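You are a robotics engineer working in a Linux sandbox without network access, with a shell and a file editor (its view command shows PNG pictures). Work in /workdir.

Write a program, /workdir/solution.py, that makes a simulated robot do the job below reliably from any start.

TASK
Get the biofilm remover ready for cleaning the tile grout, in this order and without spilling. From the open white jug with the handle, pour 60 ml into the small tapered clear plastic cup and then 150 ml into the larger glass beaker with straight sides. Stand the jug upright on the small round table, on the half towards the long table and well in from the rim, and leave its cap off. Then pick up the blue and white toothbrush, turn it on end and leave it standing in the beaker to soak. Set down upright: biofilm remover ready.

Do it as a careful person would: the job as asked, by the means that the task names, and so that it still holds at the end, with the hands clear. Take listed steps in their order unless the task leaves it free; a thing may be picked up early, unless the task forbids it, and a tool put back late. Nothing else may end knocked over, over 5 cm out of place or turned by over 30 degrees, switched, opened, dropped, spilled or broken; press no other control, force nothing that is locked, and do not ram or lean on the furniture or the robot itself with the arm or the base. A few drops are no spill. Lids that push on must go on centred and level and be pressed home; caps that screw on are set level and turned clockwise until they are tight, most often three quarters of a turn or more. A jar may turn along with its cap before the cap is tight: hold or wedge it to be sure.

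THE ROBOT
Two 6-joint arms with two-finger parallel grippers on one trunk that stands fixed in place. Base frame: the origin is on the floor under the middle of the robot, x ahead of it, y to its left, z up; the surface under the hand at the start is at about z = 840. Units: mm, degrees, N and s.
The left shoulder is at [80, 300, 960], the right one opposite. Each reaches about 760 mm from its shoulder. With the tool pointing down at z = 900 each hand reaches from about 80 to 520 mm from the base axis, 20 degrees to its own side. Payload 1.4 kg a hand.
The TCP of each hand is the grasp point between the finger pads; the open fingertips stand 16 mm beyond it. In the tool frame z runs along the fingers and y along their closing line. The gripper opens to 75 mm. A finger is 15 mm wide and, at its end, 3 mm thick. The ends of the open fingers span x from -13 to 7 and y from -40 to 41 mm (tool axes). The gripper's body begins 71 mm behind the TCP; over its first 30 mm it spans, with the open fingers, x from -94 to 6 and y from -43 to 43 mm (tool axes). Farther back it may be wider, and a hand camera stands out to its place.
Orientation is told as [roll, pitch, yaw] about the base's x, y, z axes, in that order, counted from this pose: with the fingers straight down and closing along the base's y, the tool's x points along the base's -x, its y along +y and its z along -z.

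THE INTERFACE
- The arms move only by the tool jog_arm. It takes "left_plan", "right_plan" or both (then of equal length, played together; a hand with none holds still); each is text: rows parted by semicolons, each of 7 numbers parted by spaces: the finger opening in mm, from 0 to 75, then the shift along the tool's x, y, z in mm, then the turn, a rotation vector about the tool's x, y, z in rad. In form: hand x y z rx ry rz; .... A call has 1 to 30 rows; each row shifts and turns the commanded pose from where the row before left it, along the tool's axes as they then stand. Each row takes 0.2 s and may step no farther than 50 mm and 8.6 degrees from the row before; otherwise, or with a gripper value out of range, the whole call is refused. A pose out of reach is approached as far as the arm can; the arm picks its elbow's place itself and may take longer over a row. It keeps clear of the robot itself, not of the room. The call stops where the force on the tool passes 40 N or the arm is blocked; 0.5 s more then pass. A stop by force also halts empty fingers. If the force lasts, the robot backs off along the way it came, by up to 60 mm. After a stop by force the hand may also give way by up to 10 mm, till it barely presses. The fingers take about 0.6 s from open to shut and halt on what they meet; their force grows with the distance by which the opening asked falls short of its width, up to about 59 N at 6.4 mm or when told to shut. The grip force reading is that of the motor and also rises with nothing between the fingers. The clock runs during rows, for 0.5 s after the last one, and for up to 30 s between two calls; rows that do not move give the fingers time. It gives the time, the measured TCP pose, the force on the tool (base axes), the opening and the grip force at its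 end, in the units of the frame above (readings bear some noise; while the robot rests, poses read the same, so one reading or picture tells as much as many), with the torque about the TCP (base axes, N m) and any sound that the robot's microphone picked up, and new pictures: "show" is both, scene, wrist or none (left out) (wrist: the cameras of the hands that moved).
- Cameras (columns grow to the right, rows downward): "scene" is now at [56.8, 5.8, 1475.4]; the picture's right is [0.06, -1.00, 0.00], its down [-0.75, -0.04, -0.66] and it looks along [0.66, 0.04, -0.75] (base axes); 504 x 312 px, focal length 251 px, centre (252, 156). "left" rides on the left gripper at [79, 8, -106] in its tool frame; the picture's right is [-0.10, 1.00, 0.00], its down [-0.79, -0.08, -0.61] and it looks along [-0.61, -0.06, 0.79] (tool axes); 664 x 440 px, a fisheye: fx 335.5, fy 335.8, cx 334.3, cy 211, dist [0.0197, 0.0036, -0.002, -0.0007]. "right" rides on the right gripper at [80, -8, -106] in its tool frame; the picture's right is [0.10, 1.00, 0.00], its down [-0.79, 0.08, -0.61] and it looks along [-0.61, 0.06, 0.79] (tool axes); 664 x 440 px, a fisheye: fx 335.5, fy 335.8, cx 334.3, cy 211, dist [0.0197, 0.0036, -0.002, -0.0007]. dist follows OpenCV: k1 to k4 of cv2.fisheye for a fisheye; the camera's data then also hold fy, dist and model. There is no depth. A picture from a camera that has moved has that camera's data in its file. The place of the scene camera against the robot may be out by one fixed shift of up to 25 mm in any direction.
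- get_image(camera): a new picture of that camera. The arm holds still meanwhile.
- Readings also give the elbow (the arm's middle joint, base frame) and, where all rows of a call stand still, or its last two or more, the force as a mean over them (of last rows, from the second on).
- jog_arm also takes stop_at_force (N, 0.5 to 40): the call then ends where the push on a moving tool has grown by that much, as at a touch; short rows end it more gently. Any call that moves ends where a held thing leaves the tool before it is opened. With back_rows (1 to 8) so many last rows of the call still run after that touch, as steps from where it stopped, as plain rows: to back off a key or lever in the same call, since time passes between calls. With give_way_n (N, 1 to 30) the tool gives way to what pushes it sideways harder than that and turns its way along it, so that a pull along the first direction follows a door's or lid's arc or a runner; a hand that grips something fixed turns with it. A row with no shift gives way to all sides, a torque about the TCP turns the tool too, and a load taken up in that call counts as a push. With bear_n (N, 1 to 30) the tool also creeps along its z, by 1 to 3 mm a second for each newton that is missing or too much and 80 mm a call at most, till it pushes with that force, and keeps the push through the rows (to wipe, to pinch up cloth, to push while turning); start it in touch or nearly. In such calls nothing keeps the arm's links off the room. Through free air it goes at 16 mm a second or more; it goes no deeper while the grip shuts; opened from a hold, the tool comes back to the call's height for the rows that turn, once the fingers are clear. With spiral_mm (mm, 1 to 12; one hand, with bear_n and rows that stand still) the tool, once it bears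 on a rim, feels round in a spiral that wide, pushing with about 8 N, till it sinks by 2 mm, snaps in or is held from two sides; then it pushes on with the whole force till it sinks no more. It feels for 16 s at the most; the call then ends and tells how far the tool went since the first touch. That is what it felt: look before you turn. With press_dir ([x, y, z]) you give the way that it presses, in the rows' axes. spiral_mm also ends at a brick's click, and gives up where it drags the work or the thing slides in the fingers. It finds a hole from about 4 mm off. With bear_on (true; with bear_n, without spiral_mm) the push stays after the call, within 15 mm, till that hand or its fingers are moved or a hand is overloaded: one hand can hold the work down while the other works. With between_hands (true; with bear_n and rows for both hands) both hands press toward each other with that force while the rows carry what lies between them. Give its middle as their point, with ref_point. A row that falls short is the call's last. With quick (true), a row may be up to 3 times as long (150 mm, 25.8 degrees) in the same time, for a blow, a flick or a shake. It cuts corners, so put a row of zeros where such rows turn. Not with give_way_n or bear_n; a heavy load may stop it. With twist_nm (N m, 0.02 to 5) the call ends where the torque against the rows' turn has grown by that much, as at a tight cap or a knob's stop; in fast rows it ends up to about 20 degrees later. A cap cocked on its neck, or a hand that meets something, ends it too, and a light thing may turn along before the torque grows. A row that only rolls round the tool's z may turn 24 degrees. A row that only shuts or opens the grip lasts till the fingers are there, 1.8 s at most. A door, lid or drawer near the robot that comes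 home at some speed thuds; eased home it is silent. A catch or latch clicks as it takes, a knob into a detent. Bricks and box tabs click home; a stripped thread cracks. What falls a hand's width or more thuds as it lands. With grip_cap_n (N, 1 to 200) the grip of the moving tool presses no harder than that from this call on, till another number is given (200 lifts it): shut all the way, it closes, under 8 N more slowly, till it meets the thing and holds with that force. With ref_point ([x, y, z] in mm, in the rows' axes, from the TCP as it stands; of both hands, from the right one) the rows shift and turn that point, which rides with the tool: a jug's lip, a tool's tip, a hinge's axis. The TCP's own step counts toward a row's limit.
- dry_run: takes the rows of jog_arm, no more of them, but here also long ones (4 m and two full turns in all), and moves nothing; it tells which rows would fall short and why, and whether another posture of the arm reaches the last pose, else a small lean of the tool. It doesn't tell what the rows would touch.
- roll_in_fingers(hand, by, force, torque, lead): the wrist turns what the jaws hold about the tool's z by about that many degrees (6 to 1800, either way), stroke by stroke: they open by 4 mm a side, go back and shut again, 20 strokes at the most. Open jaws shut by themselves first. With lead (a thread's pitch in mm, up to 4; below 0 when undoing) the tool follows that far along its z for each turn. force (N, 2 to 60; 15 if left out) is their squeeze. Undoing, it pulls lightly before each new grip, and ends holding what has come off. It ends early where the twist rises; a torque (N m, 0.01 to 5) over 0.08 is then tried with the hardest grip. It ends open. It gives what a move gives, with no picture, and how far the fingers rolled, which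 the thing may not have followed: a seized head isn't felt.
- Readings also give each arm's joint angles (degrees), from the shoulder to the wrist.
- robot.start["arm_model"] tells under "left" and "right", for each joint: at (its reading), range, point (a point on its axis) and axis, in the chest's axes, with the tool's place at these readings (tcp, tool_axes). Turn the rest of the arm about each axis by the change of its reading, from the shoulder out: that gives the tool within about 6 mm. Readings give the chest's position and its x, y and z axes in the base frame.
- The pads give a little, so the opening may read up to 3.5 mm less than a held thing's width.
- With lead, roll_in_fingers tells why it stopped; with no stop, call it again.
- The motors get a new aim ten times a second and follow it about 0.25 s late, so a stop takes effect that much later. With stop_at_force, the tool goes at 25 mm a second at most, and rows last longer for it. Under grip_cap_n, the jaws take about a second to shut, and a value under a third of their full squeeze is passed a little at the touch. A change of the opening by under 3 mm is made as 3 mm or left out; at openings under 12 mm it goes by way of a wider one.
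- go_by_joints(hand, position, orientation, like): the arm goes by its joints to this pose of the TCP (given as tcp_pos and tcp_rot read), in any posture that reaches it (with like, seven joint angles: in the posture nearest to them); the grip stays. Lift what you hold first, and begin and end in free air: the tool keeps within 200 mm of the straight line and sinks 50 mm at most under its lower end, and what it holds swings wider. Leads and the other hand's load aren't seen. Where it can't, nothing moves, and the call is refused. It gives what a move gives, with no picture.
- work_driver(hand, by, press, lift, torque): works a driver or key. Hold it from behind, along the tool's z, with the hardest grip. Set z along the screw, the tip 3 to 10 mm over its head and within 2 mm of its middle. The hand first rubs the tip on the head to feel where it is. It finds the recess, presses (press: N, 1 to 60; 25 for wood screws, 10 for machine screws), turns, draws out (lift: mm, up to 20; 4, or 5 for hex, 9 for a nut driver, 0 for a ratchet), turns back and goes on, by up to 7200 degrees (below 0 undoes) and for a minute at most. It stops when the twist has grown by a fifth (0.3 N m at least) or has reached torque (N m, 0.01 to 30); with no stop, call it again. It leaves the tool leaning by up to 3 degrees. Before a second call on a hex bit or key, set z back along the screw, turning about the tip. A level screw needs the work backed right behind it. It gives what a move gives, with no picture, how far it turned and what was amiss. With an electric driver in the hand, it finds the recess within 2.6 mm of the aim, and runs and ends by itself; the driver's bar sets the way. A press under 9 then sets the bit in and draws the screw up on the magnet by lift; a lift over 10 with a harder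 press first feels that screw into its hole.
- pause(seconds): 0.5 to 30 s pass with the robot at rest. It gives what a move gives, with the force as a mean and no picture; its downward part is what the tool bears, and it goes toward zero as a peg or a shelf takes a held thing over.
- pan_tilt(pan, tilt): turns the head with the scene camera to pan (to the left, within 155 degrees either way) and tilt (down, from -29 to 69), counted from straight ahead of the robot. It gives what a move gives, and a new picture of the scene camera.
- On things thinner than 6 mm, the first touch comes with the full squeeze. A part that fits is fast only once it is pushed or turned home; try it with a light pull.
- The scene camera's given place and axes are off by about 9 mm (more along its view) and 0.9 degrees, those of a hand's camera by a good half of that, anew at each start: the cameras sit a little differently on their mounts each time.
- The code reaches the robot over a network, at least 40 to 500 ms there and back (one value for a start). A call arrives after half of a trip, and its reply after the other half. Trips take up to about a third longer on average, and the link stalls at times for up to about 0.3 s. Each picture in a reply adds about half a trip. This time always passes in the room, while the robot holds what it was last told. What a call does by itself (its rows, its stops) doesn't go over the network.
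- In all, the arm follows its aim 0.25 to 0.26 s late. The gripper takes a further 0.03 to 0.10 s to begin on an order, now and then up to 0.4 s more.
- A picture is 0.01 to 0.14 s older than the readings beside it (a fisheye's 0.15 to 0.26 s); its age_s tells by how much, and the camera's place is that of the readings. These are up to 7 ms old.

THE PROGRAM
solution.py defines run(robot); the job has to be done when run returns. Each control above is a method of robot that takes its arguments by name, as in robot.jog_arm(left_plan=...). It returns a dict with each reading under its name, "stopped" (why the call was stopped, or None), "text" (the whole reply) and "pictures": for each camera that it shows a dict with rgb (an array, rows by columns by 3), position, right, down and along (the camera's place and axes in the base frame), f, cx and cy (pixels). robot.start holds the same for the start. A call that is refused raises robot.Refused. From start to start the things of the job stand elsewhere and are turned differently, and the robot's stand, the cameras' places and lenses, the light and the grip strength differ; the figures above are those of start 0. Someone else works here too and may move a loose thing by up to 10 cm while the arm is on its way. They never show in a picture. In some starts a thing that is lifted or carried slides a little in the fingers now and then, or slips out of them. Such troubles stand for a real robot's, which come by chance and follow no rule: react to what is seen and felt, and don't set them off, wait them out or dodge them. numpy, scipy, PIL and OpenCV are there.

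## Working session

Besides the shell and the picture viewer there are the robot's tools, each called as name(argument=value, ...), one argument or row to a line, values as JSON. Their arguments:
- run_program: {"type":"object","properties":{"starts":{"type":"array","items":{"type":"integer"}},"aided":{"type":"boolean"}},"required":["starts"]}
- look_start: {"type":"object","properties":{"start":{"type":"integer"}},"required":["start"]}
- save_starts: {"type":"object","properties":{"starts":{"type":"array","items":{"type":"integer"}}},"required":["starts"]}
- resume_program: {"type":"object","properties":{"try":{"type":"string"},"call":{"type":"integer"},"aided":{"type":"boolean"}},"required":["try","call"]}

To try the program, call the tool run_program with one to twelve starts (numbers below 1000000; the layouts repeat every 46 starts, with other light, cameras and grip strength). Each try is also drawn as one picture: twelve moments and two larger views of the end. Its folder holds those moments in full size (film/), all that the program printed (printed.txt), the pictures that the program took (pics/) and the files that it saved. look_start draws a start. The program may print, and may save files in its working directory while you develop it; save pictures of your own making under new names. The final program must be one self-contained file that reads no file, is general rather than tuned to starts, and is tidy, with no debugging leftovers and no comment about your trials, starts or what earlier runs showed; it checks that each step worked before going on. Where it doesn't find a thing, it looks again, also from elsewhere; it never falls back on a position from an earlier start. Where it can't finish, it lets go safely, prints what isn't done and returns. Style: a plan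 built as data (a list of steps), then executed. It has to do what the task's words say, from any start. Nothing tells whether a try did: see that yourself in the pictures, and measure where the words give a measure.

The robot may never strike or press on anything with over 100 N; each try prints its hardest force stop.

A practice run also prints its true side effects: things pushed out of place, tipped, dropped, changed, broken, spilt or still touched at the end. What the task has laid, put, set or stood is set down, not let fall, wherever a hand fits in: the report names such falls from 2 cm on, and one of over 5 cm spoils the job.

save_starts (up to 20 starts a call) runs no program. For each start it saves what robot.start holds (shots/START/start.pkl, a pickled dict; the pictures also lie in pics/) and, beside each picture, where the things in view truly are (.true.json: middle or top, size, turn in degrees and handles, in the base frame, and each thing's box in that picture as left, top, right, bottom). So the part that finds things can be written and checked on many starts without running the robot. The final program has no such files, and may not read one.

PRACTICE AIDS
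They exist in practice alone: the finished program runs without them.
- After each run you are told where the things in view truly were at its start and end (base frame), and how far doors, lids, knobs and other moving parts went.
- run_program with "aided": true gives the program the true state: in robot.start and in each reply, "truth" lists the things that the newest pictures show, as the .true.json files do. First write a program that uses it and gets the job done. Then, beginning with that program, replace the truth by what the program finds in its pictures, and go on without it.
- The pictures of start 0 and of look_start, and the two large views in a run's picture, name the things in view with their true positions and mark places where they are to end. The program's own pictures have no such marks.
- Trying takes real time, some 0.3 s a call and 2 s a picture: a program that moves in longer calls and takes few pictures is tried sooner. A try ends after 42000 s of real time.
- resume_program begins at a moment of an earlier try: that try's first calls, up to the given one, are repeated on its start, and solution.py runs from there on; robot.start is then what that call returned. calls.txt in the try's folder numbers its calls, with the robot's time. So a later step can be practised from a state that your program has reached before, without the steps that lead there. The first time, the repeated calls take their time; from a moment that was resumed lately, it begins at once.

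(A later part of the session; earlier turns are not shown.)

run_program(
  starts=[0,1,2,3,5,8,9,10,12,13,14,15],
  aided=true,
)

```text
start 0: the program did not end by itself; ended at 113 s after 140 calls; force stops 0; side effects: jug tipped; jug is still touched; picture: runs/024_start0/film.png
truly, at the start (base frame, mm): biofilm remover jug middle [578.0, -127.0, 938.0], turned -16.0 degrees; dosing cup middle [705.0, -16.0, 874.0], turned 128.0 degrees; lab beaker middle [621.0, 32.0, 887.0], turned 135.0 degrees; round table end top [730.0, -158.0, 840.0], turned 135.0 degrees; toothbrush middle [516.0, -49.0, 848.0], turned -135.0 degrees; jug cap middle [594.0, -297.0, 851.0], turned 135.0 degrees; stirring rod middle [665.0, 396.0, 843.0], turned 143.0 degrees; measuring jug middle [403.0, 615.0, 912.0], turned 155.0 degrees; pail handle middle [756.0, -271.0, 912.0], turned to -0.0 degrees (shut 0.0, open 251.0); meter hood middle [625.0, 639.0, 904.0], turned to -0.0 degrees (shut 0.0, open 105.0); tablet pail middle [823.0, -204.0, 930.0], turned 135.0 degrees
truly, at the end (base frame, mm): biofilm remover jug middle [599.0, -78.0, 955.0], turned -169.0 degrees; dosing cup middle [705.0, -16.0, 874.0], turned 128.0 degrees; lab beaker middle [621.0, 32.0, 887.0], turned 135.0 degrees; toothbrush middle [516.0, -49.0, 848.0], turned -135.0 degrees; jug cap middle [594.0, -297.0, 851.0], turned 135.0 degrees; pail handle middle [756.0, -271.0, 912.0], turned to -0.0 degrees (shut 0.0, open 251.0); tablet pail middle [823.0, -204.0, 930.0], turned 135.0 degrees; pail lid middle [823.0, -204.0, 1015.0], turned 135.0 degrees; stirring rod middle [665.0, 396.0, 843.0], turned 143.0 degrees; tile sample middle [884.0, 247.0, 849.0], turned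 137.0 degrees
truly, parts that move: pail handle turns from 0 (shut) to 251 (open) degrees: -0 at the start, -0 to -0 on the way, -0 at the end; meter hood turns from 0 (shut) to 105 (open) degrees: -0 at the start, -0 to -0 on the way, -0 at the end

start 1: the program did not end by itself; ended at 139 s after 147 calls; force stops 0; side effects: jug tipped; jug is still touched; picture: runs/024_start1/film.png
truly, at the start (base frame, mm): biofilm remover jug middle [541.0, -148.0, 938.0], turned 18.0 degrees; dosing cup middle [681.0, -30.0, 874.0], turned -126.0 degrees; lab beaker middle [621.0, 32.0, 887.0], turned 135.0 degrees; round table end top [730.0, -158.0, 840.0], turned 135.0 degrees; toothbrush middle [516.0, -49.0, 848.0], turned -135.0 degrees; jug cap middle [594.0, -297.0, 851.0], turned 135.0 degrees; stirring rod middle [665.0, 396.0, 843.0], turned 143.0 degrees; measuring jug middle [403.0, 615.0, 912.0], turned 155.0 degrees; pail handle middle [756.0, -271.0, 912.0], turned to -0.0 degrees (shut 0.0, open 251.0); meter hood middle [625.0, 639.0, 904.0], turned to -0.0 degrees (shut 0.0, open 105.0); tablet pail middle [823.0, -204.0, 930.0], turned 135.0 degrees
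truly, at the end (base frame, mm): biofilm remover jug middle [601.0, -77.0, 974.0], turned -169.0 degrees; dosing cup middle [681.0, -30.0, 874.0], turned -126.0 degrees; lab beaker middle [621.0, 32.0, 887.0], turned 135.0 degrees; round table end top [730.0, -158.0, 840.0], turned 135.0 degrees; toothbrush middle [516.0, -49.0, 848.0], turned -135.0 degrees; jug cap middle [594.0, -297.0, 851.0], turned 135.0 degrees; pail handle middle [756.0, -271.0, 912.0], turned to -0.0 degrees (shut 0.0, open 251.0); tablet pail middle [823.0, -204.0, 930.0], turned 135.0 degrees; pail lid middle [823.0, -204.0, 1015.0], turned 135.0 degrees; stirring rod middle [665.0, 396.0, 843.0], turned 143.0 degrees; tile sample middle [884.0, 247.0, 849.0], turned 137.0 degrees; concrete sample middle [1039.0, 92.0, 852.0], turned 133.0 degrees
truly, parts that move: pail handle turns from 0 (shut) to 251 (open) degrees: -0 at the start, -0 to -0 on the way, -0 at the end; meter hood turns from 0 (shut) to 105 (open) degrees: -0 at the start, -0 to -0 on the way, -0 at the end

start 2: the program ran to its end; ended at 138 s after 119 calls; force stops 0; side effects: jug tipped; jug is still touched; something was spilt; jug does not stay where it was left; picture: runs/024_start2/film.png
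truly, at the start (base frame, mm): biofilm remover jug middle [595.0, -163.0, 938.0], turned 3.0 degrees; dosing cup middle [783.0, -58.0, 874.0], turned 149.0 degrees; lab beaker middle [656.0, -4.0, 887.0], turned 135.0 degrees; round table end top [766.0, -193.0, 840.0], turned 135.0 degrees; toothbrush middle [552.0, -85.0, 848.0], turned -135.0 degrees; jug cap middle [629.0, -332.0, 851.0], turned 135.0 degrees; measuring jug middle [438.0, 580.0, 912.0], turned 155.0 degrees; stirring rod middle [700.0, 361.0, 843.0], turned 143.0 degrees; pail handle middle [792.0, -307.0, 912.0], turned to -0.0 degrees (shut 0.0, open 251.0); meter hood middle [660.0, 603.0, 904.0], turned to -0.0 degrees (shut 0.0, open 105.0)
truly, at the end (base frame, mm): biofilm remover jug middle [719.0, 16.0, 1082.0], turned -171.0 degrees; dosing cup middle [783.0, -58.0, 874.0], turned 149.0 degrees; lab beaker middle [656.0, -4.0, 887.0], turned 135.0 degrees; round table end top [766.0, -193.0, 840.0], turned 135.0 degrees; toothbrush middle [552.0, -85.0, 848.0], turned -135.0 degrees; stirring rod middle [700.0, 361.0, 843.0], turned 143.0 degrees; pail lid middle [859.0, -239.0, 1015.0], turned 135.0 degrees; tile sample middle [919.0, 212.0, 849.0], turned 137.0 degrees; tablet pail middle [859.0, -239.0, 930.0], turned 135.0 degrees; pail handle middle [792.0, -307.0, 912.0], turned to -0.0 degrees (shut 0.0, open 251.0); jug cap middle [629.0, -332.0, 851.0], turned 135.0 degrees; sample cell middle [933.0, 447.0, 872.0], turned 135.0 degrees; meter hood middle [660.0, 603.0, 904.0], turned to -0.0 degrees (shut 0.0, open 105.0); concrete sample middle [1075.0, 57.0, 852.0], turned 133.0 degrees; sample cell middle [969.0, 429.0, 872.0], turned 135.0 degrees
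truly, parts that move: pail handle turns from 0 (shut) to 251 (open) degrees: -0 at the start, -0 to -0 on the way, -0 at the end; meter hood turns from 0 (shut) to 105 (open) degrees: -0 at the start, -0 to -0 on the way, -0 at the end

start 3: the program ran to its end; ended at 56 s after 38 calls; force stops 0; side effects: none; picture: runs/024_start3/film.png
truly, at the start (base frame, mm): biofilm remover jug middle [660.0, -152.0, 938.0], turned -8.0 degrees; dosing cup middle [744.0, -40.0, 874.0], turned 132.0 degrees; lab beaker middle [692.0, 32.0, 887.0], turned 135.0 degrees; round table end top [801.0, -158.0, 840.0], turned 135.0 degrees; toothbrush middle [587.0, -49.0, 848.0], turned -135.0 degrees; jug cap middle [665.0, -297.0, 851.0], turned 135.0 degrees; measuring jug middle [474.0, 615.0, 912.0], turned 155.0 degrees; stirring rod middle [735.0, 396.0, 843.0], turned 143.0 degrees; pail handle middle [827.0, -271.0, 912.0], turned to -0.0 degrees (shut 0.0, open 251.0)
truly, at the end (base frame, mm): biofilm remover jug middle [677.0, -126.0, 938.0], turned -108.0 degrees; dosing cup middle [744.0, -40.0, 874.0], turned 132.0 degrees; lab beaker middle [692.0, 32.0, 887.0], turned 135.0 degrees; round table end top [801.0, -158.0, 840.0], turned 135.0 degrees; toothbrush middle [587.0, -49.0, 848.0], turned -135.0 degrees; jug cap middle [665.0, -297.0, 851.0], turned 135.0 degrees; pail handle middle [827.0, -271.0, 912.0], turned to -0.0 degrees (shut 0.0, open 251.0); measuring jug middle [474.0, 615.0, 912.0], turned 155.0 degrees; pail lid middle [894.0, -204.0, 1015.0], turned 135.0 degrees; tablet pail middle [894.0, -204.0, 930.0], turned 135.0 degrees; funnel middle [311.0, 735.0, 902.0], turned 135.0 degrees
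truly, parts that move: pail handle turns from 0 (shut) to 251 (open) degrees: -0 at the start, -0 to -0 on the way, -0 at the end

start 5: the program did not end by itself; ended at 154 s after 140 calls; force stops 0; side effects: jug tipped; jug is still touched; picture: runs/024_start5/film.png
truly, at the start (base frame, mm): biofilm remover jug middle [585.0, -158.0, 938.0], turned -150.0 degrees; dosing cup middle [699.0, -42.0, 874.0], turned -171.0 degrees; lab beaker middle [621.0, 32.0, 887.0], turned 135.0 degrees; round table end top [730.0, -158.0, 840.0], turned 135.0 degrees; toothbrush middle [504.0, -101.0, 848.0], turned -136.0 degrees; jug cap middle [594.0, -297.0, 851.0], turned 135.0 degrees; stirring rod middle [665.0, 396.0, 843.0], turned 143.0 degrees; measuring jug middle [403.0, 615.0, 912.0], turned 155.0 degrees; pail handle middle [756.0, -271.0, 912.0], turned to -0.0 degrees (shut 0.0, open 251.0); meter hood middle [625.0, 639.0, 904.0], turned to -0.0 degrees (shut 0.0, open 105.0); tablet pail middle [823.0, -204.0, 930.0], turned 135.0 degrees
truly, at the end (base frame, mm): biofilm remover jug middle [600.0, -80.0, 966.0], turned -169.0 degrees; dosing cup middle [699.0, -42.0, 874.0], turned -171.0 degrees; lab beaker middle [621.0, 32.0, 887.0], turned 135.0 degrees; round table end top [730.0, -158.0, 840.0], turned 135.0 degrees; toothbrush middle [504.0, -101.0, 848.0], turned -136.0 degrees; jug cap middle [594.0, -297.0, 851.0], turned 135.0 degrees; pail handle middle [756.0, -271.0, 912.0], turned to -0.0 degrees (shut 0.0, open 251.0); tablet pail middle [823.0, -204.0, 930.0], turned 135.0 degrees; pail lid middle [823.0, -204.0, 1015.0], turned 135.0 degrees; stirring rod middle [665.0, 396.0, 843.0], turned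 143.0 degrees; tile sample middle [884.0, 247.0, 849.0], turned 137.0 degrees
truly, parts that move: pail handle turns from 0 (shut) to 251 (open) degrees: -0 at the start, -0 to -0 on the way, -0 at the end; meter hood turns from 0 (shut) to 105 (open) degrees: -0 at the start, -0 to -0 on the way, -0 at the end

start 8: the program did not end by itself; ended at 148 s after 165 calls; force stops 0; side effects: jug tipped; jug is still touched; picture: runs/024_start8/film.png
truly, at the start (base frame, mm): biofilm remover jug middle [643.0, -199.0, 938.0], turned 50.0 degrees; dosing cup middle [773.0, -88.0, 874.0], turned -43.0 degrees; lab beaker middle [621.0, -39.0, 887.0], turned 135.0 degrees; toothbrush middle [524.0, -145.0, 848.0], turned 40.0 degrees; jug cap middle [594.0, -368.0, 851.0], turned 135.0 degrees; measuring jug middle [403.0, 544.0, 912.0], turned 155.0 degrees; stirring rod middle [665.0, 325.0, 843.0], turned 143.0 degrees; meter hood middle [625.0, 568.0, 904.0], turned to -0.0 degrees (shut 0.0, open 105.0); pail handle middle [756.0, -342.0, 912.0], turned to -0.0 degrees (shut 0.0, open 251.0); turbidity meter middle [658.0, 601.0, 858.0], turned 135.0 degrees; tablet pail middle [823.0, -275.0, 930.0], turned 135.0 degrees; pail lid middle [823.0, -275.0, 1015.0], turned 135.0 degrees
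truly, at the end (base frame, mm): biofilm remover jug middle [593.0, -137.0, 990.0], turned -173.0 degrees; dosing cup middle [773.0, -88.0, 874.0], turned -43.0 degrees; lab beaker middle [621.0, -39.0, 887.0], turned 135.0 degrees; toothbrush middle [524.0, -145.0, 848.0], turned 40.0 degrees; jug cap middle [594.0, -368.0, 851.0], turned 135.0 degrees; pail handle middle [756.0, -342.0, 912.0], turned to -0.0 degrees (shut 0.0, open 251.0); pail lid middle [823.0, -275.0, 1015.0], turned 135.0 degrees; tablet pail middle [823.0, -275.0, 930.0], turned 135.0 degrees; stirring rod middle [665.0, 325.0, 843.0], turned 143.0 degrees; tile sample middle [884.0, 177.0, 849.0], turned 137.0 degrees
truly, parts that move: meter hood turns from 0 (shut) to 105 (open) degrees: -0 at the start, -0 to -0 on the way, -0 at the end; pail handle turns from 0 (shut) to 251 (open) degrees: -0 at the start, -0 to -0 on the way, -0 at the end

start 9: the program ran to its end; ended at 88 s after 59 calls; force stops 0; side effects: spilled 3 ml or g; something was spilt; picture: runs/024_start9/film.png
truly, at the start (base frame, mm): biofilm remover jug middle [636.0, -55.0, 938.0], turned -35.0 degrees; dosing cup middle [783.0, 26.0, 874.0], turned 167.0 degrees; lab beaker middle [656.0, 67.0, 887.0], turned 135.0 degrees; round table end top [766.0, -122.0, 840.0], turned 135.0 degrees; toothbrush middle [552.0, -14.0, 848.0], turned -135.0 degrees; jug cap middle [629.0, -262.0, 851.0], turned 135.0 degrees; stirring rod middle [700.0, 431.0, 843.0], turned 143.0 degrees; measuring jug middle [438.0, 651.0, 912.0], turned 155.0 degrees; pail handle middle [792.0, -236.0, 912.0], turned to -0.0 degrees (shut 0.0, open 251.0)
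truly, at the end (base frame, mm): biofilm remover jug middle [685.0, -137.0, 938.0], turned -108.0 degrees; dosing cup middle [783.0, 26.0, 874.0], turned 167.0 degrees; lab beaker middle [656.0, 67.0, 887.0], turned 135.0 degrees; toothbrush middle [552.0, -14.0, 848.0], turned -135.0 degrees; jug cap middle [629.0, -262.0, 851.0], turned 135.0 degrees; pail handle middle [792.0, -236.0, 912.0], turned to -0.0 degrees (shut 0.0, open 251.0); pail lid middle [859.0, -169.0, 1015.0], turned 135.0 degrees; tablet pail middle [859.0, -169.0, 930.0], turned 135.0 degrees; measuring jug middle [438.0, 651.0, 912.0], turned 155.0 degrees; funnel middle [276.0, 771.0, 902.0], turned 135.0 degrees; stirring rod middle [700.0, 431.0, 843.0], turned 143.0 degrees
truly, parts that move: pail handle turns from 0 (shut) to 251 (open) degrees: -0 at the start, -0 to -0 on the way, -0 at the end

start 10: the program did not end by itself; ended at 110 s after 132 calls; force stops 0; side effects: jug tipped; jug is still touched; picture: runs/024_start10/film.png
truly, at the start (base frame, mm): biofilm remover jug middle [572.0, -86.0, 938.0], turned 133.0 degrees; dosing cup middle [629.0, -14.0, 874.0], turned -54.0 degrees; lab beaker middle [621.0, 102.0, 887.0], turned 135.0 degrees; toothbrush middle [516.0, 21.0, 848.0], turned -135.0 degrees; jug cap middle [594.0, -226.0, 851.0], turned 135.0 degrees; stirring rod middle [665.0, 467.0, 843.0], turned 143.0 degrees; pail handle middle [756.0, -201.0, 912.0], turned to -0.0 degrees (shut 0.0, open 251.0)
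truly, at the end (base frame, mm): biofilm remover jug middle [602.0, -10.0, 970.0], turned -168.0 degrees; dosing cup middle [629.0, -14.0, 874.0], turned -54.0 degrees; lab beaker middle [621.0, 102.0, 887.0], turned 135.0 degrees; toothbrush middle [516.0, 21.0, 848.0], turned -135.0 degrees; jug cap middle [594.0, -226.0, 851.0], turned 135.0 degrees; pail handle middle [756.0, -201.0, 912.0], turned to -0.0 degrees (shut 0.0, open 251.0); tablet pail middle [823.0, -133.0, 930.0], turned 135.0 degrees; pail lid middle [823.0, -133.0, 1015.0], turned 135.0 degrees; stirring rod middle [665.0, 467.0, 843.0], turned 143.0 degrees; tile sample middle [884.0, 318.0, 849.0], turned 137.0 degrees
truly, parts that move: pail handle turns from 0 (shut) to 251 (open) degrees: -0 at the start, -0 to -0 on the way, -0 at the end

start 12: the program did not end by itself; ended at 100 s after 132 calls; force stops 0; side effects: jug tipped; jug is still touched; picture: runs/024_start12/film.png
truly, at the start (base frame, mm): biofilm remover jug middle [541.0, -128.0, 938.0], turned -147.0 degrees; dosing cup middle [704.0, -86.0, 874.0], turned 167.0 degrees; lab beaker middle [621.0, 32.0, 887.0], turned 135.0 degrees; round table end top [730.0, -158.0, 840.0], turned 135.0 degrees; toothbrush middle [516.0, -49.0, 848.0], turned -135.0 degrees; jug cap middle [594.0, -297.0, 851.0], turned 135.0 degrees; stirring rod middle [665.0, 396.0, 843.0], turned 143.0 degrees; measuring jug middle [403.0, 615.0, 912.0], turned 155.0 degrees; pail handle middle [756.0, -271.0, 912.0], turned to -0.0 degrees (shut 0.0, open 251.0); meter hood middle [625.0, 639.0, 904.0], turned to -0.0 degrees (shut 0.0, open 105.0); tablet pail middle [823.0, -204.0, 930.0], turned 135.0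 degrees
truly, at the end (base frame, mm): biofilm remover jug middle [591.0, -76.0, 964.0], turned -173.0 degrees; dosing cup middle [704.0, -86.0, 874.0], turned 167.0 degrees; lab beaker middle [621.0, 32.0, 887.0], turned 135.0 degrees; toothbrush middle [516.0, -49.0, 848.0], turned -135.0 degrees; jug cap middle [594.0, -297.0, 851.0], turned 135.0 degrees; pail handle middle [756.0, -271.0, 912.0], turned to -0.0 degrees (shut 0.0, open 251.0); tablet pail middle [823.0, -204.0, 930.0], turned 135.0 degrees; pail lid middle [823.0, -204.0, 1015.0], turned 135.0 degrees; stirring rod middle [665.0, 396.0, 843.0], turned 143.0 degrees; tile sample middle [884.0, 247.0, 849.0], turned 137.0 degrees
truly, parts that move: pail handle turns from 0 (shut) to 251 (open) degrees: -0 at the start, -0 to -0 on the way, -0 at the end; meter hood turns from 0 (shut) to 105 (open) degrees: -0 at the start, -0 to -0 on the way, -0 at the end

start 13: the program did not end by itself; ended at 168 s after 132 calls; force stops 0; side effects: jug tipped; spilled 4 ml or g; jug is still touched; something was spilt; picture: runs/024_start13/film.png
truly, at the start (base frame, mm): biofilm remover jug middle [639.0, -146.0, 938.0], turned 45.0 degrees; dosing cup middle [759.0, -46.0, 874.0], turned -96.0 degrees; lab beaker middle [656.0, -4.0, 887.0], turned 135.0 degrees; toothbrush middle [557.0, -110.0, 848.0], turned 35.0 degrees; jug cap middle [629.0, -332.0, 851.0], turned 135.0 degrees; measuring jug middle [438.0, 580.0, 912.0], turned 155.0 degrees; stirring rod middle [700.0, 361.0, 843.0], turned 143.0 degrees; pail handle middle [792.0, -307.0, 912.0], turned to -0.0 degrees (shut 0.0, open 251.0); meter hood middle [660.0, 603.0, 904.0], turned to -0.0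 degrees (shut 0.0, open 105.0)
truly, at the end (base frame, mm): biofilm remover jug middle [633.0, -110.0, 952.0], turned -169.0 degrees; dosing cup middle [759.0, -46.0, 874.0], turned -96.0 degrees; lab beaker middle [657.0, -3.0, 887.0], turned 135.0 degrees; toothbrush middle [557.0, -110.0, 848.0], turned 35.0 degrees; jug cap middle [629.0, -332.0, 851.0], turned 135.0 degrees; pail handle middle [792.0, -307.0, 912.0], turned to -0.0 degrees (shut 0.0, open 251.0); tablet pail middle [859.0, -239.0, 930.0], turned 135.0 degrees; pail lid middle [859.0, -239.0, 1015.0], turned 135.0 degrees; stirring rod middle [700.0, 361.0, 843.0], turned 143.0 degrees; tile sample middle [919.0, 212.0, 849.0], turned 137.0 degrees
truly, parts that move: pail handle turns from 0 (shut) to 251 (open) degrees: -0 at the start, -0 to -0 on the way, -0 at the end; meter hood turns from 0 (shut) to 105 (open) degrees: -0 at the start, -0 to -0 on the way, -0 at the end

start 14: the program did not end by itself; ended at 121 s after 136 calls; force stops 0; side effects: jug tipped; jug is still touched; picture: runs/024_start14/film.png
truly, at the start (base frame, mm): biofilm remover jug middle [650.0, -182.0, 938.0], turned -95.0 degrees; dosing cup middle [760.0, -80.0, 874.0], turned 64.0 degrees; lab beaker middle [656.0, -4.0, 887.0], turned 135.0 degrees; round table end top [766.0, -193.0, 840.0], turned 135.0 degrees; toothbrush middle [552.0, -85.0, 848.0], turned -135.0 degrees; jug cap middle [629.0, -332.0, 851.0], turned 135.0 degrees; measuring jug middle [438.0, 580.0, 912.0], turned 155.0 degrees; stirring rod middle [700.0, 361.0, 843.0], turned 143.0 degrees; pail handle middle [792.0, -307.0, 912.0], turned to -0.0 degrees (shut 0.0, open 251.0); meter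 hood middle [660.0, 603.0, 904.0], turned to -0.0 degrees (shut 0.0, open 105.0)
truly, at the end (base frame, mm): biofilm remover jug middle [634.0, -113.0, 965.0], turned -169.0 degrees; dosing cup middle [760.0, -80.0, 874.0], turned 64.0 degrees; lab beaker middle [656.0, -4.0, 887.0], turned 135.0 degrees; toothbrush middle [552.0, -85.0, 848.0], turned -135.0 degrees; jug cap middle [629.0, -332.0, 851.0], turned 135.0 degrees; pail handle middle [792.0, -307.0, 912.0], turned to -0.0 degrees (shut 0.0, open 251.0); tablet pail middle [859.0, -239.0, 930.0], turned 135.0 degrees; pail lid middle [859.0, -239.0, 1015.0], turned 135.0 degrees; stirring rod middle [700.0, 361.0, 843.0], turned 143.0 degrees; tile sample middle [919.0, 212.0, 849.0], turned 137.0 degrees
truly, parts that move: pail handle turns from 0 (shut) to 251 (open) degrees: -0 at the start, -0 to -0 on the way, -0 at the end; meter hood turns from 0 (shut) to 105 (open) degrees: -0 at the start, -0 to -0 on the way, -0 at the end

start 15: the program did not end by itself; ended at 152 s after 129 calls; force stops 0; side effects: jug tipped; jug is still touched; something was spilt; picture: runs/024_start15/film.png
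truly, at the start (base frame, mm): biofilm remover jug middle [624.0, -144.0, 938.0], turned -79.0 degrees; dosing cup middle [751.0, -69.0, 874.0], turned 119.0 degrees; lab beaker middle [656.0, -4.0, 887.0], turned 135.0 degrees; round table end top [766.0, -193.0, 840.0], turned 135.0 degrees; toothbrush middle [552.0, -85.0, 848.0], turned -135.0 degrees; jug cap middle [629.0, -332.0, 851.0], turned 135.0 degrees; measuring jug middle [438.0, 580.0, 912.0], turned 155.0 degrees; stirring rod middle [700.0, 361.0, 843.0], turned 143.0 degrees; pail handle middle [792.0, -307.0, 912.0], turned to -0.0 degrees (shut 0.0, open 251.0); meter hood middle [660.0, 603.0, 904.0], turned to -0.0 degrees (shut 0.0, open 105.0)
truly, at the end (base frame, mm): biofilm remover jug middle [634.0, -114.0, 964.0], turned -169.0 degrees; dosing cup middle [751.0, -69.0, 874.0], turned 119.0 degrees; lab beaker middle [656.0, -4.0, 887.0], turned 135.0 degrees; round table end top [766.0, -193.0, 840.0], turned 135.0 degrees; toothbrush middle [552.0, -85.0, 848.0], turned -135.0 degrees; jug cap middle [629.0, -332.0, 851.0], turned 135.0 degrees; pail handle middle [792.0, -307.0, 912.0], turned to -0.0 degrees (shut 0.0, open 251.0); tablet pail middle [859.0, -239.0, 930.0], turned 135.0 degrees; pail lid middle [859.0, -239.0, 1015.0], turned 135.0 degrees; tile sample middle [919.0, 212.0, 849.0], turned 137.0 degrees
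truly, parts that move: pail handle turns from 0 (shut) to 251 (open) degrees: -0 at the start, -0 to -0 on the way, -0 at the end; meter hood turns from 0 (shut) to 105 (open) degrees: -0 at the start, -0 to -0 on the way, -0 at the end
```

```bash
cd /workdir; for s in 0 1 2 3 5 8 9 10 12 13 14 15; do echo "== $s: $(grep -c . runs/024_start$s/log.txt) $(tail -1 runs/024_start$s/log.txt | cut -c1-40,150-)"; grep 'Trouble\|dropped\|Error\|Refused\|REFUSED\|STOPPED' runs/024_start$s/log.txt | cut -c1-220 | head -6; done; grep -v 'load err' runs/024_start12/log.txt | sed -n '30,200p' | grep '##' | cut -c1-120
```

```text
== 0: 263 139 get_image {'camera': 'right'} pour/d
== 1: 269 ## tilt 81 lip err [1.2 3.5 4.1] lip z 1
== 2: 211 ## END @3471
## dropped @140
 72 REFUSED go_by_joints it found no way there; nothing moved {'hand': 'right', 'position': [708.0573210736452, -5.887754410994319, 1206.6082028560868], 'orientation': [96.30856172476287, -42.97334786907742, -76.89030980
    raise Trouble('there is no way back from the pour')
<run_path>.Trouble: there is no way back from the pour
== 3: 65 ## END @116
    raise Trouble('the jug cannot be reached by its neck')
<run_path>.Trouble: the jug cannot be reached by its neck
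== 5: 258 ## stir 0.145 t 152.1 @5258
 25 t=39.2 go_by_joints right _move2/move/jump [584.2, -161.0, 1099.7] w 0.0 F [4.0, 0.5, 1.1] STOPPED stopped (right hand): the held thing left the tool; the commanded pose is now the measured one @69
## dropped @69
== 8: 302 164 get_image {'camera': 'right'} pour/d
== 9: 98 ## END @241
 49 REFUSED go_by_joints it found no way there; nothing moved {'hand': 'right', 'position': [665.5697487836851, -100.324614456463, 1100.3584018783897], 'orientation': [-108.73425534366218, -36.54647359125072, 169.5258463
 51 t=69.1 go_by_joints right move/jump/jump [665.9, -88.3, 1065.4] w 0.0 F [0.4, -1.0, -1.2] STOPPED stopped (right hand): the held thing left the tool; the commanded pose is now the measured one @193
## dropped @193
    raise Trouble('the jug cannot be reached by its neck')
<run_path>.Trouble: the jug cannot be reached by its neck
== 10: 250 ## stir 0.247 t 109.2 @5399
== 12: 258 ## tilt 73 lip err [-0.7  2.   7.4] lip 
== 13: 231 131 get_image {'camera': 'right'} _run_c
== 14: 255 ## stir 0.230 t 119.6 @5326
== 15: 238 ## stir 0.139 @5233
## grip true-ish [-18.8  -0.7 109.7] [-0.2 -0.7  0. ] @54
## grip true-ish [-18.4  -1.2 113.8] [-1.1 -0.9 -0. ] @58
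## pour 60 ml into the cup @58
## refind cup moved [0. 0. 0.] 0 tilt 0 err [array([ 0.9, -2.2, -1.7]), array([ 1.9, -0.2, -0.5])] [-3.3  0.  -3.7] @68
## grip true-ish [-18.9  -1.5 113.4] [1.1 0.2 0. ] @72
## grip true-ish [-16.5   0.1 113.1] [-0.   0.2 -0.8] @77
## grip true-ish [-15.2   0.9 112.7] [ 0.4 -0.2 -0.4] @81
## grip true-ish [-14.6   2.  111.4] [-0.9  0.6  0.8] @88
## grip true-ish [-13.9   0.5 112. ] [ 0.  -0.4 -0.7] @92
## grip true-ish [-13.4   0.8 112.1] [0.  0.4 0.4] @96
## align lip true-goal [-0.9  2.1 -1.7] true-est [ 0.  0. -0.] [0. 0. 0.] side 90.0 hd -22 @98
## tilt 42 lip err [0.3 0.5 0.5] lip z 195 true tilt 42 @100
## grip true-ish [-13.5   0.5 112. ] [-0.3 -0.5 -0.1] @103
## tilt 54 lip err [ 0.1 -0.2  2.5] lip z 161 true tilt 54 @105
## grip true-ish [-12.3   0.7 111.6] [ 0.2 -0.5 -0.4] @107
## tilt 57 lip err [-0.1 -0.2  0.7] lip z 147 true tilt 57 @109
## gauge [ 0.9 -6.1  7.2] 0.38 dist 345 @111
## tilt 59 lip err [ 0.1 -0.9  0.5] lip z 141 true tilt 59 @117
## stir 0.000 @119
## tilt 61 lip err [-1.3 -1.8  0.7] lip z 136 true tilt 61 @121
## stir 0.002 @122
## tilt 63 lip err [-0.4 -1.  -2.3] lip z 135 true tilt 63 @124
## stir 0.002 @126
## tilt 65 lip err [-1.1 -0.  -2.5] lip z 136 true tilt 65 @128
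## stir 0.000 @129
## tilt 67 lip err [-0.4 -2.6 -4.5] lip z 137 true tilt 67 @131
## stir 0.000 @132
## tilt 69 lip err [ 0.1 -1.6 -3.8] lip z 139 true tilt 69 @135
## stir 0.002 @137
## tilt 71 lip err [ 0.2 -2.  -3.1] lip z 139 true tilt 71 @182
## stir 0.000 @196
## tilt 73 lip err [-1.3 -4.   4.4] lip z 101 true tilt 72 @335
## stir 0.001 @356
## tilt 75 lip err [-1.9 -3.6 -0.9] lip z 100 true tilt 75 @502
## stir 0.000 @526
## tilt 77 lip err [-0.9 -3.3 -3.7] lip z 100 true tilt 77 @678
## stir 0.030 @703
## stir 0.169 @864
## stir 0.123 t 59.0 @1023
## stir 0.085 t 59.9 @1199
## tilt 69 lip err [-0.4 -1.9 -4.7] lip z 139 true tilt 69 @1420
## stir 0.031 t 62.3 @1609
## stir 0.021 t 63.2 @1629
## tilt 77.5 lip err [-0.4 -1.8  2.4] lip z 100 true tilt 77 @1737
## stir 0.032 t 65.1 @1856
## stir 0.012 t 66.0 @1993
## stir 0.044 t 66.9 @2127
## tilt 69 lip err [ -1.8  -2.7 -11.9] lip z 139 true tilt 70 @2316
## stir 0.001 t 68.8 @2457
## stir 0.011 t 70.0 @2482
## grip true-ish [-12.4  -0.6 112.1] [0.5 0.4 0.4] @2569
## grip true-ish [-13.3  -1.1 112.9] [-0.2  0.8 -0.4] @2576
## pour 150 ml into the beaker @2576
## refind beaker moved [0. 0. 0.] 0 tilt 0 err [array([ 0.9, -2.2, -1.7]), array([ 1.9, -0.2, -0.5])] [-3.3  0.  -3.7] @
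## grip true-ish [-13.7  -1.4 112.6] [-0.1  0.3  0. ] @2596
## grip true-ish [-14.2  -3.3 114.3] [ 0.2 -0.4  0.5] @2603
## grip true-ish [-16.4  -2.8 115.7] [ 0.1 -0.3 -0.3] @2610
## grip true-ish [-15.1  -2.4 112.3] [-0.4 -0.9 -0.2] @2616
## grip true-ish [-14.6  -2.4 110.9] [ 0.  -0.1 -0.1] @2624
## align lip true-goal [-1.5  2.3 -8.9] true-est [ 0. -0.  0.] [ 0. -0. -0.] side 90.0 hd 7 @2628
## tilt 42 lip err [-2.5  1.3 -1.6] lip z 195 true tilt 42 @2630
## grip true-ish [-13.7  -2.7 109.5] [-0.2  1.   0.4] @2638
## tilt 70 lip err [  6.5 -11.9   0.7] lip z 136 true tilt 70 @2718
## grip true-ish [-13.9  -0.  115.6] [-0.2 -3.4 -0.8] @2743
## tilt 73 lip err [-0.3 -0.9 -0.2] lip z 128 true tilt 73 @2907
## gauge [ -5.3 -14.8   3.2] 0.55 dist 262 @2927
## tilt 75 lip err [ 0.1  0.5 -0.3] lip z 127 true tilt 75 @3331
## stir 0.000 @3354
## tilt 77 lip err [-1.1  1.7 -2.4] lip z 127 true tilt 77 @3512
## stir 0.000 @3538
## tilt 79 lip err [ 0.1  1.8 -1.9] lip z 127 true tilt 79 @3700
## stir 0.101 @3719
## stir 0.209 t 90.7 @3869
```

```bash
cd /workdir; ls; wc -l src/*.py dev/*.py
```

```text
dev
pics
runs
shots
solution.py
src
start0
   135 src/a_kin.py
    98 src/b_geo.py
   205 src/c_vis.py
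   256 src/d_things.py
    38 src/d_x_gauge.py
   327 src/e_plan.py
   150 src/f_arm.py
   338 src/g_job.py
    19 dev/aid1.py
    22 dev/cam.py
     9 dev/crop.py
    22 dev/e1.py
    28 dev/e10.py
    36 dev/e11.py
    15 dev/e12.py
    51 dev/e13.py
    20 dev/e2.py
    19 dev/e3.py
    29 dev/e4.py
    27 dev/e5.py
    27 dev/e6.py
    27 dev/e7.py
    22 dev/e8.py
    19 dev/e9.py
    19 dev/env.py
     9 dev/grid.py
    62 dev/hooks.py
    42 dev/kin.py
     8 dev/lay.py
   129 dev/lib.py
    49 dev/mock.py
    63 dev/mock2.py
    10 dev/mont.py
     9 dev/pics.py
    30 dev/plan1.py
    30 dev/plan2.py
    20 dev/plan3.py
    31 dev/plan4.py
    34 dev/pourx.py
    37 dev/rec.py
    23 dev/replay.py
    13 dev/summ.py
     9 dev/t.py
    13 dev/t_scene.py
    23 dev/x1.py
  2602 total
```

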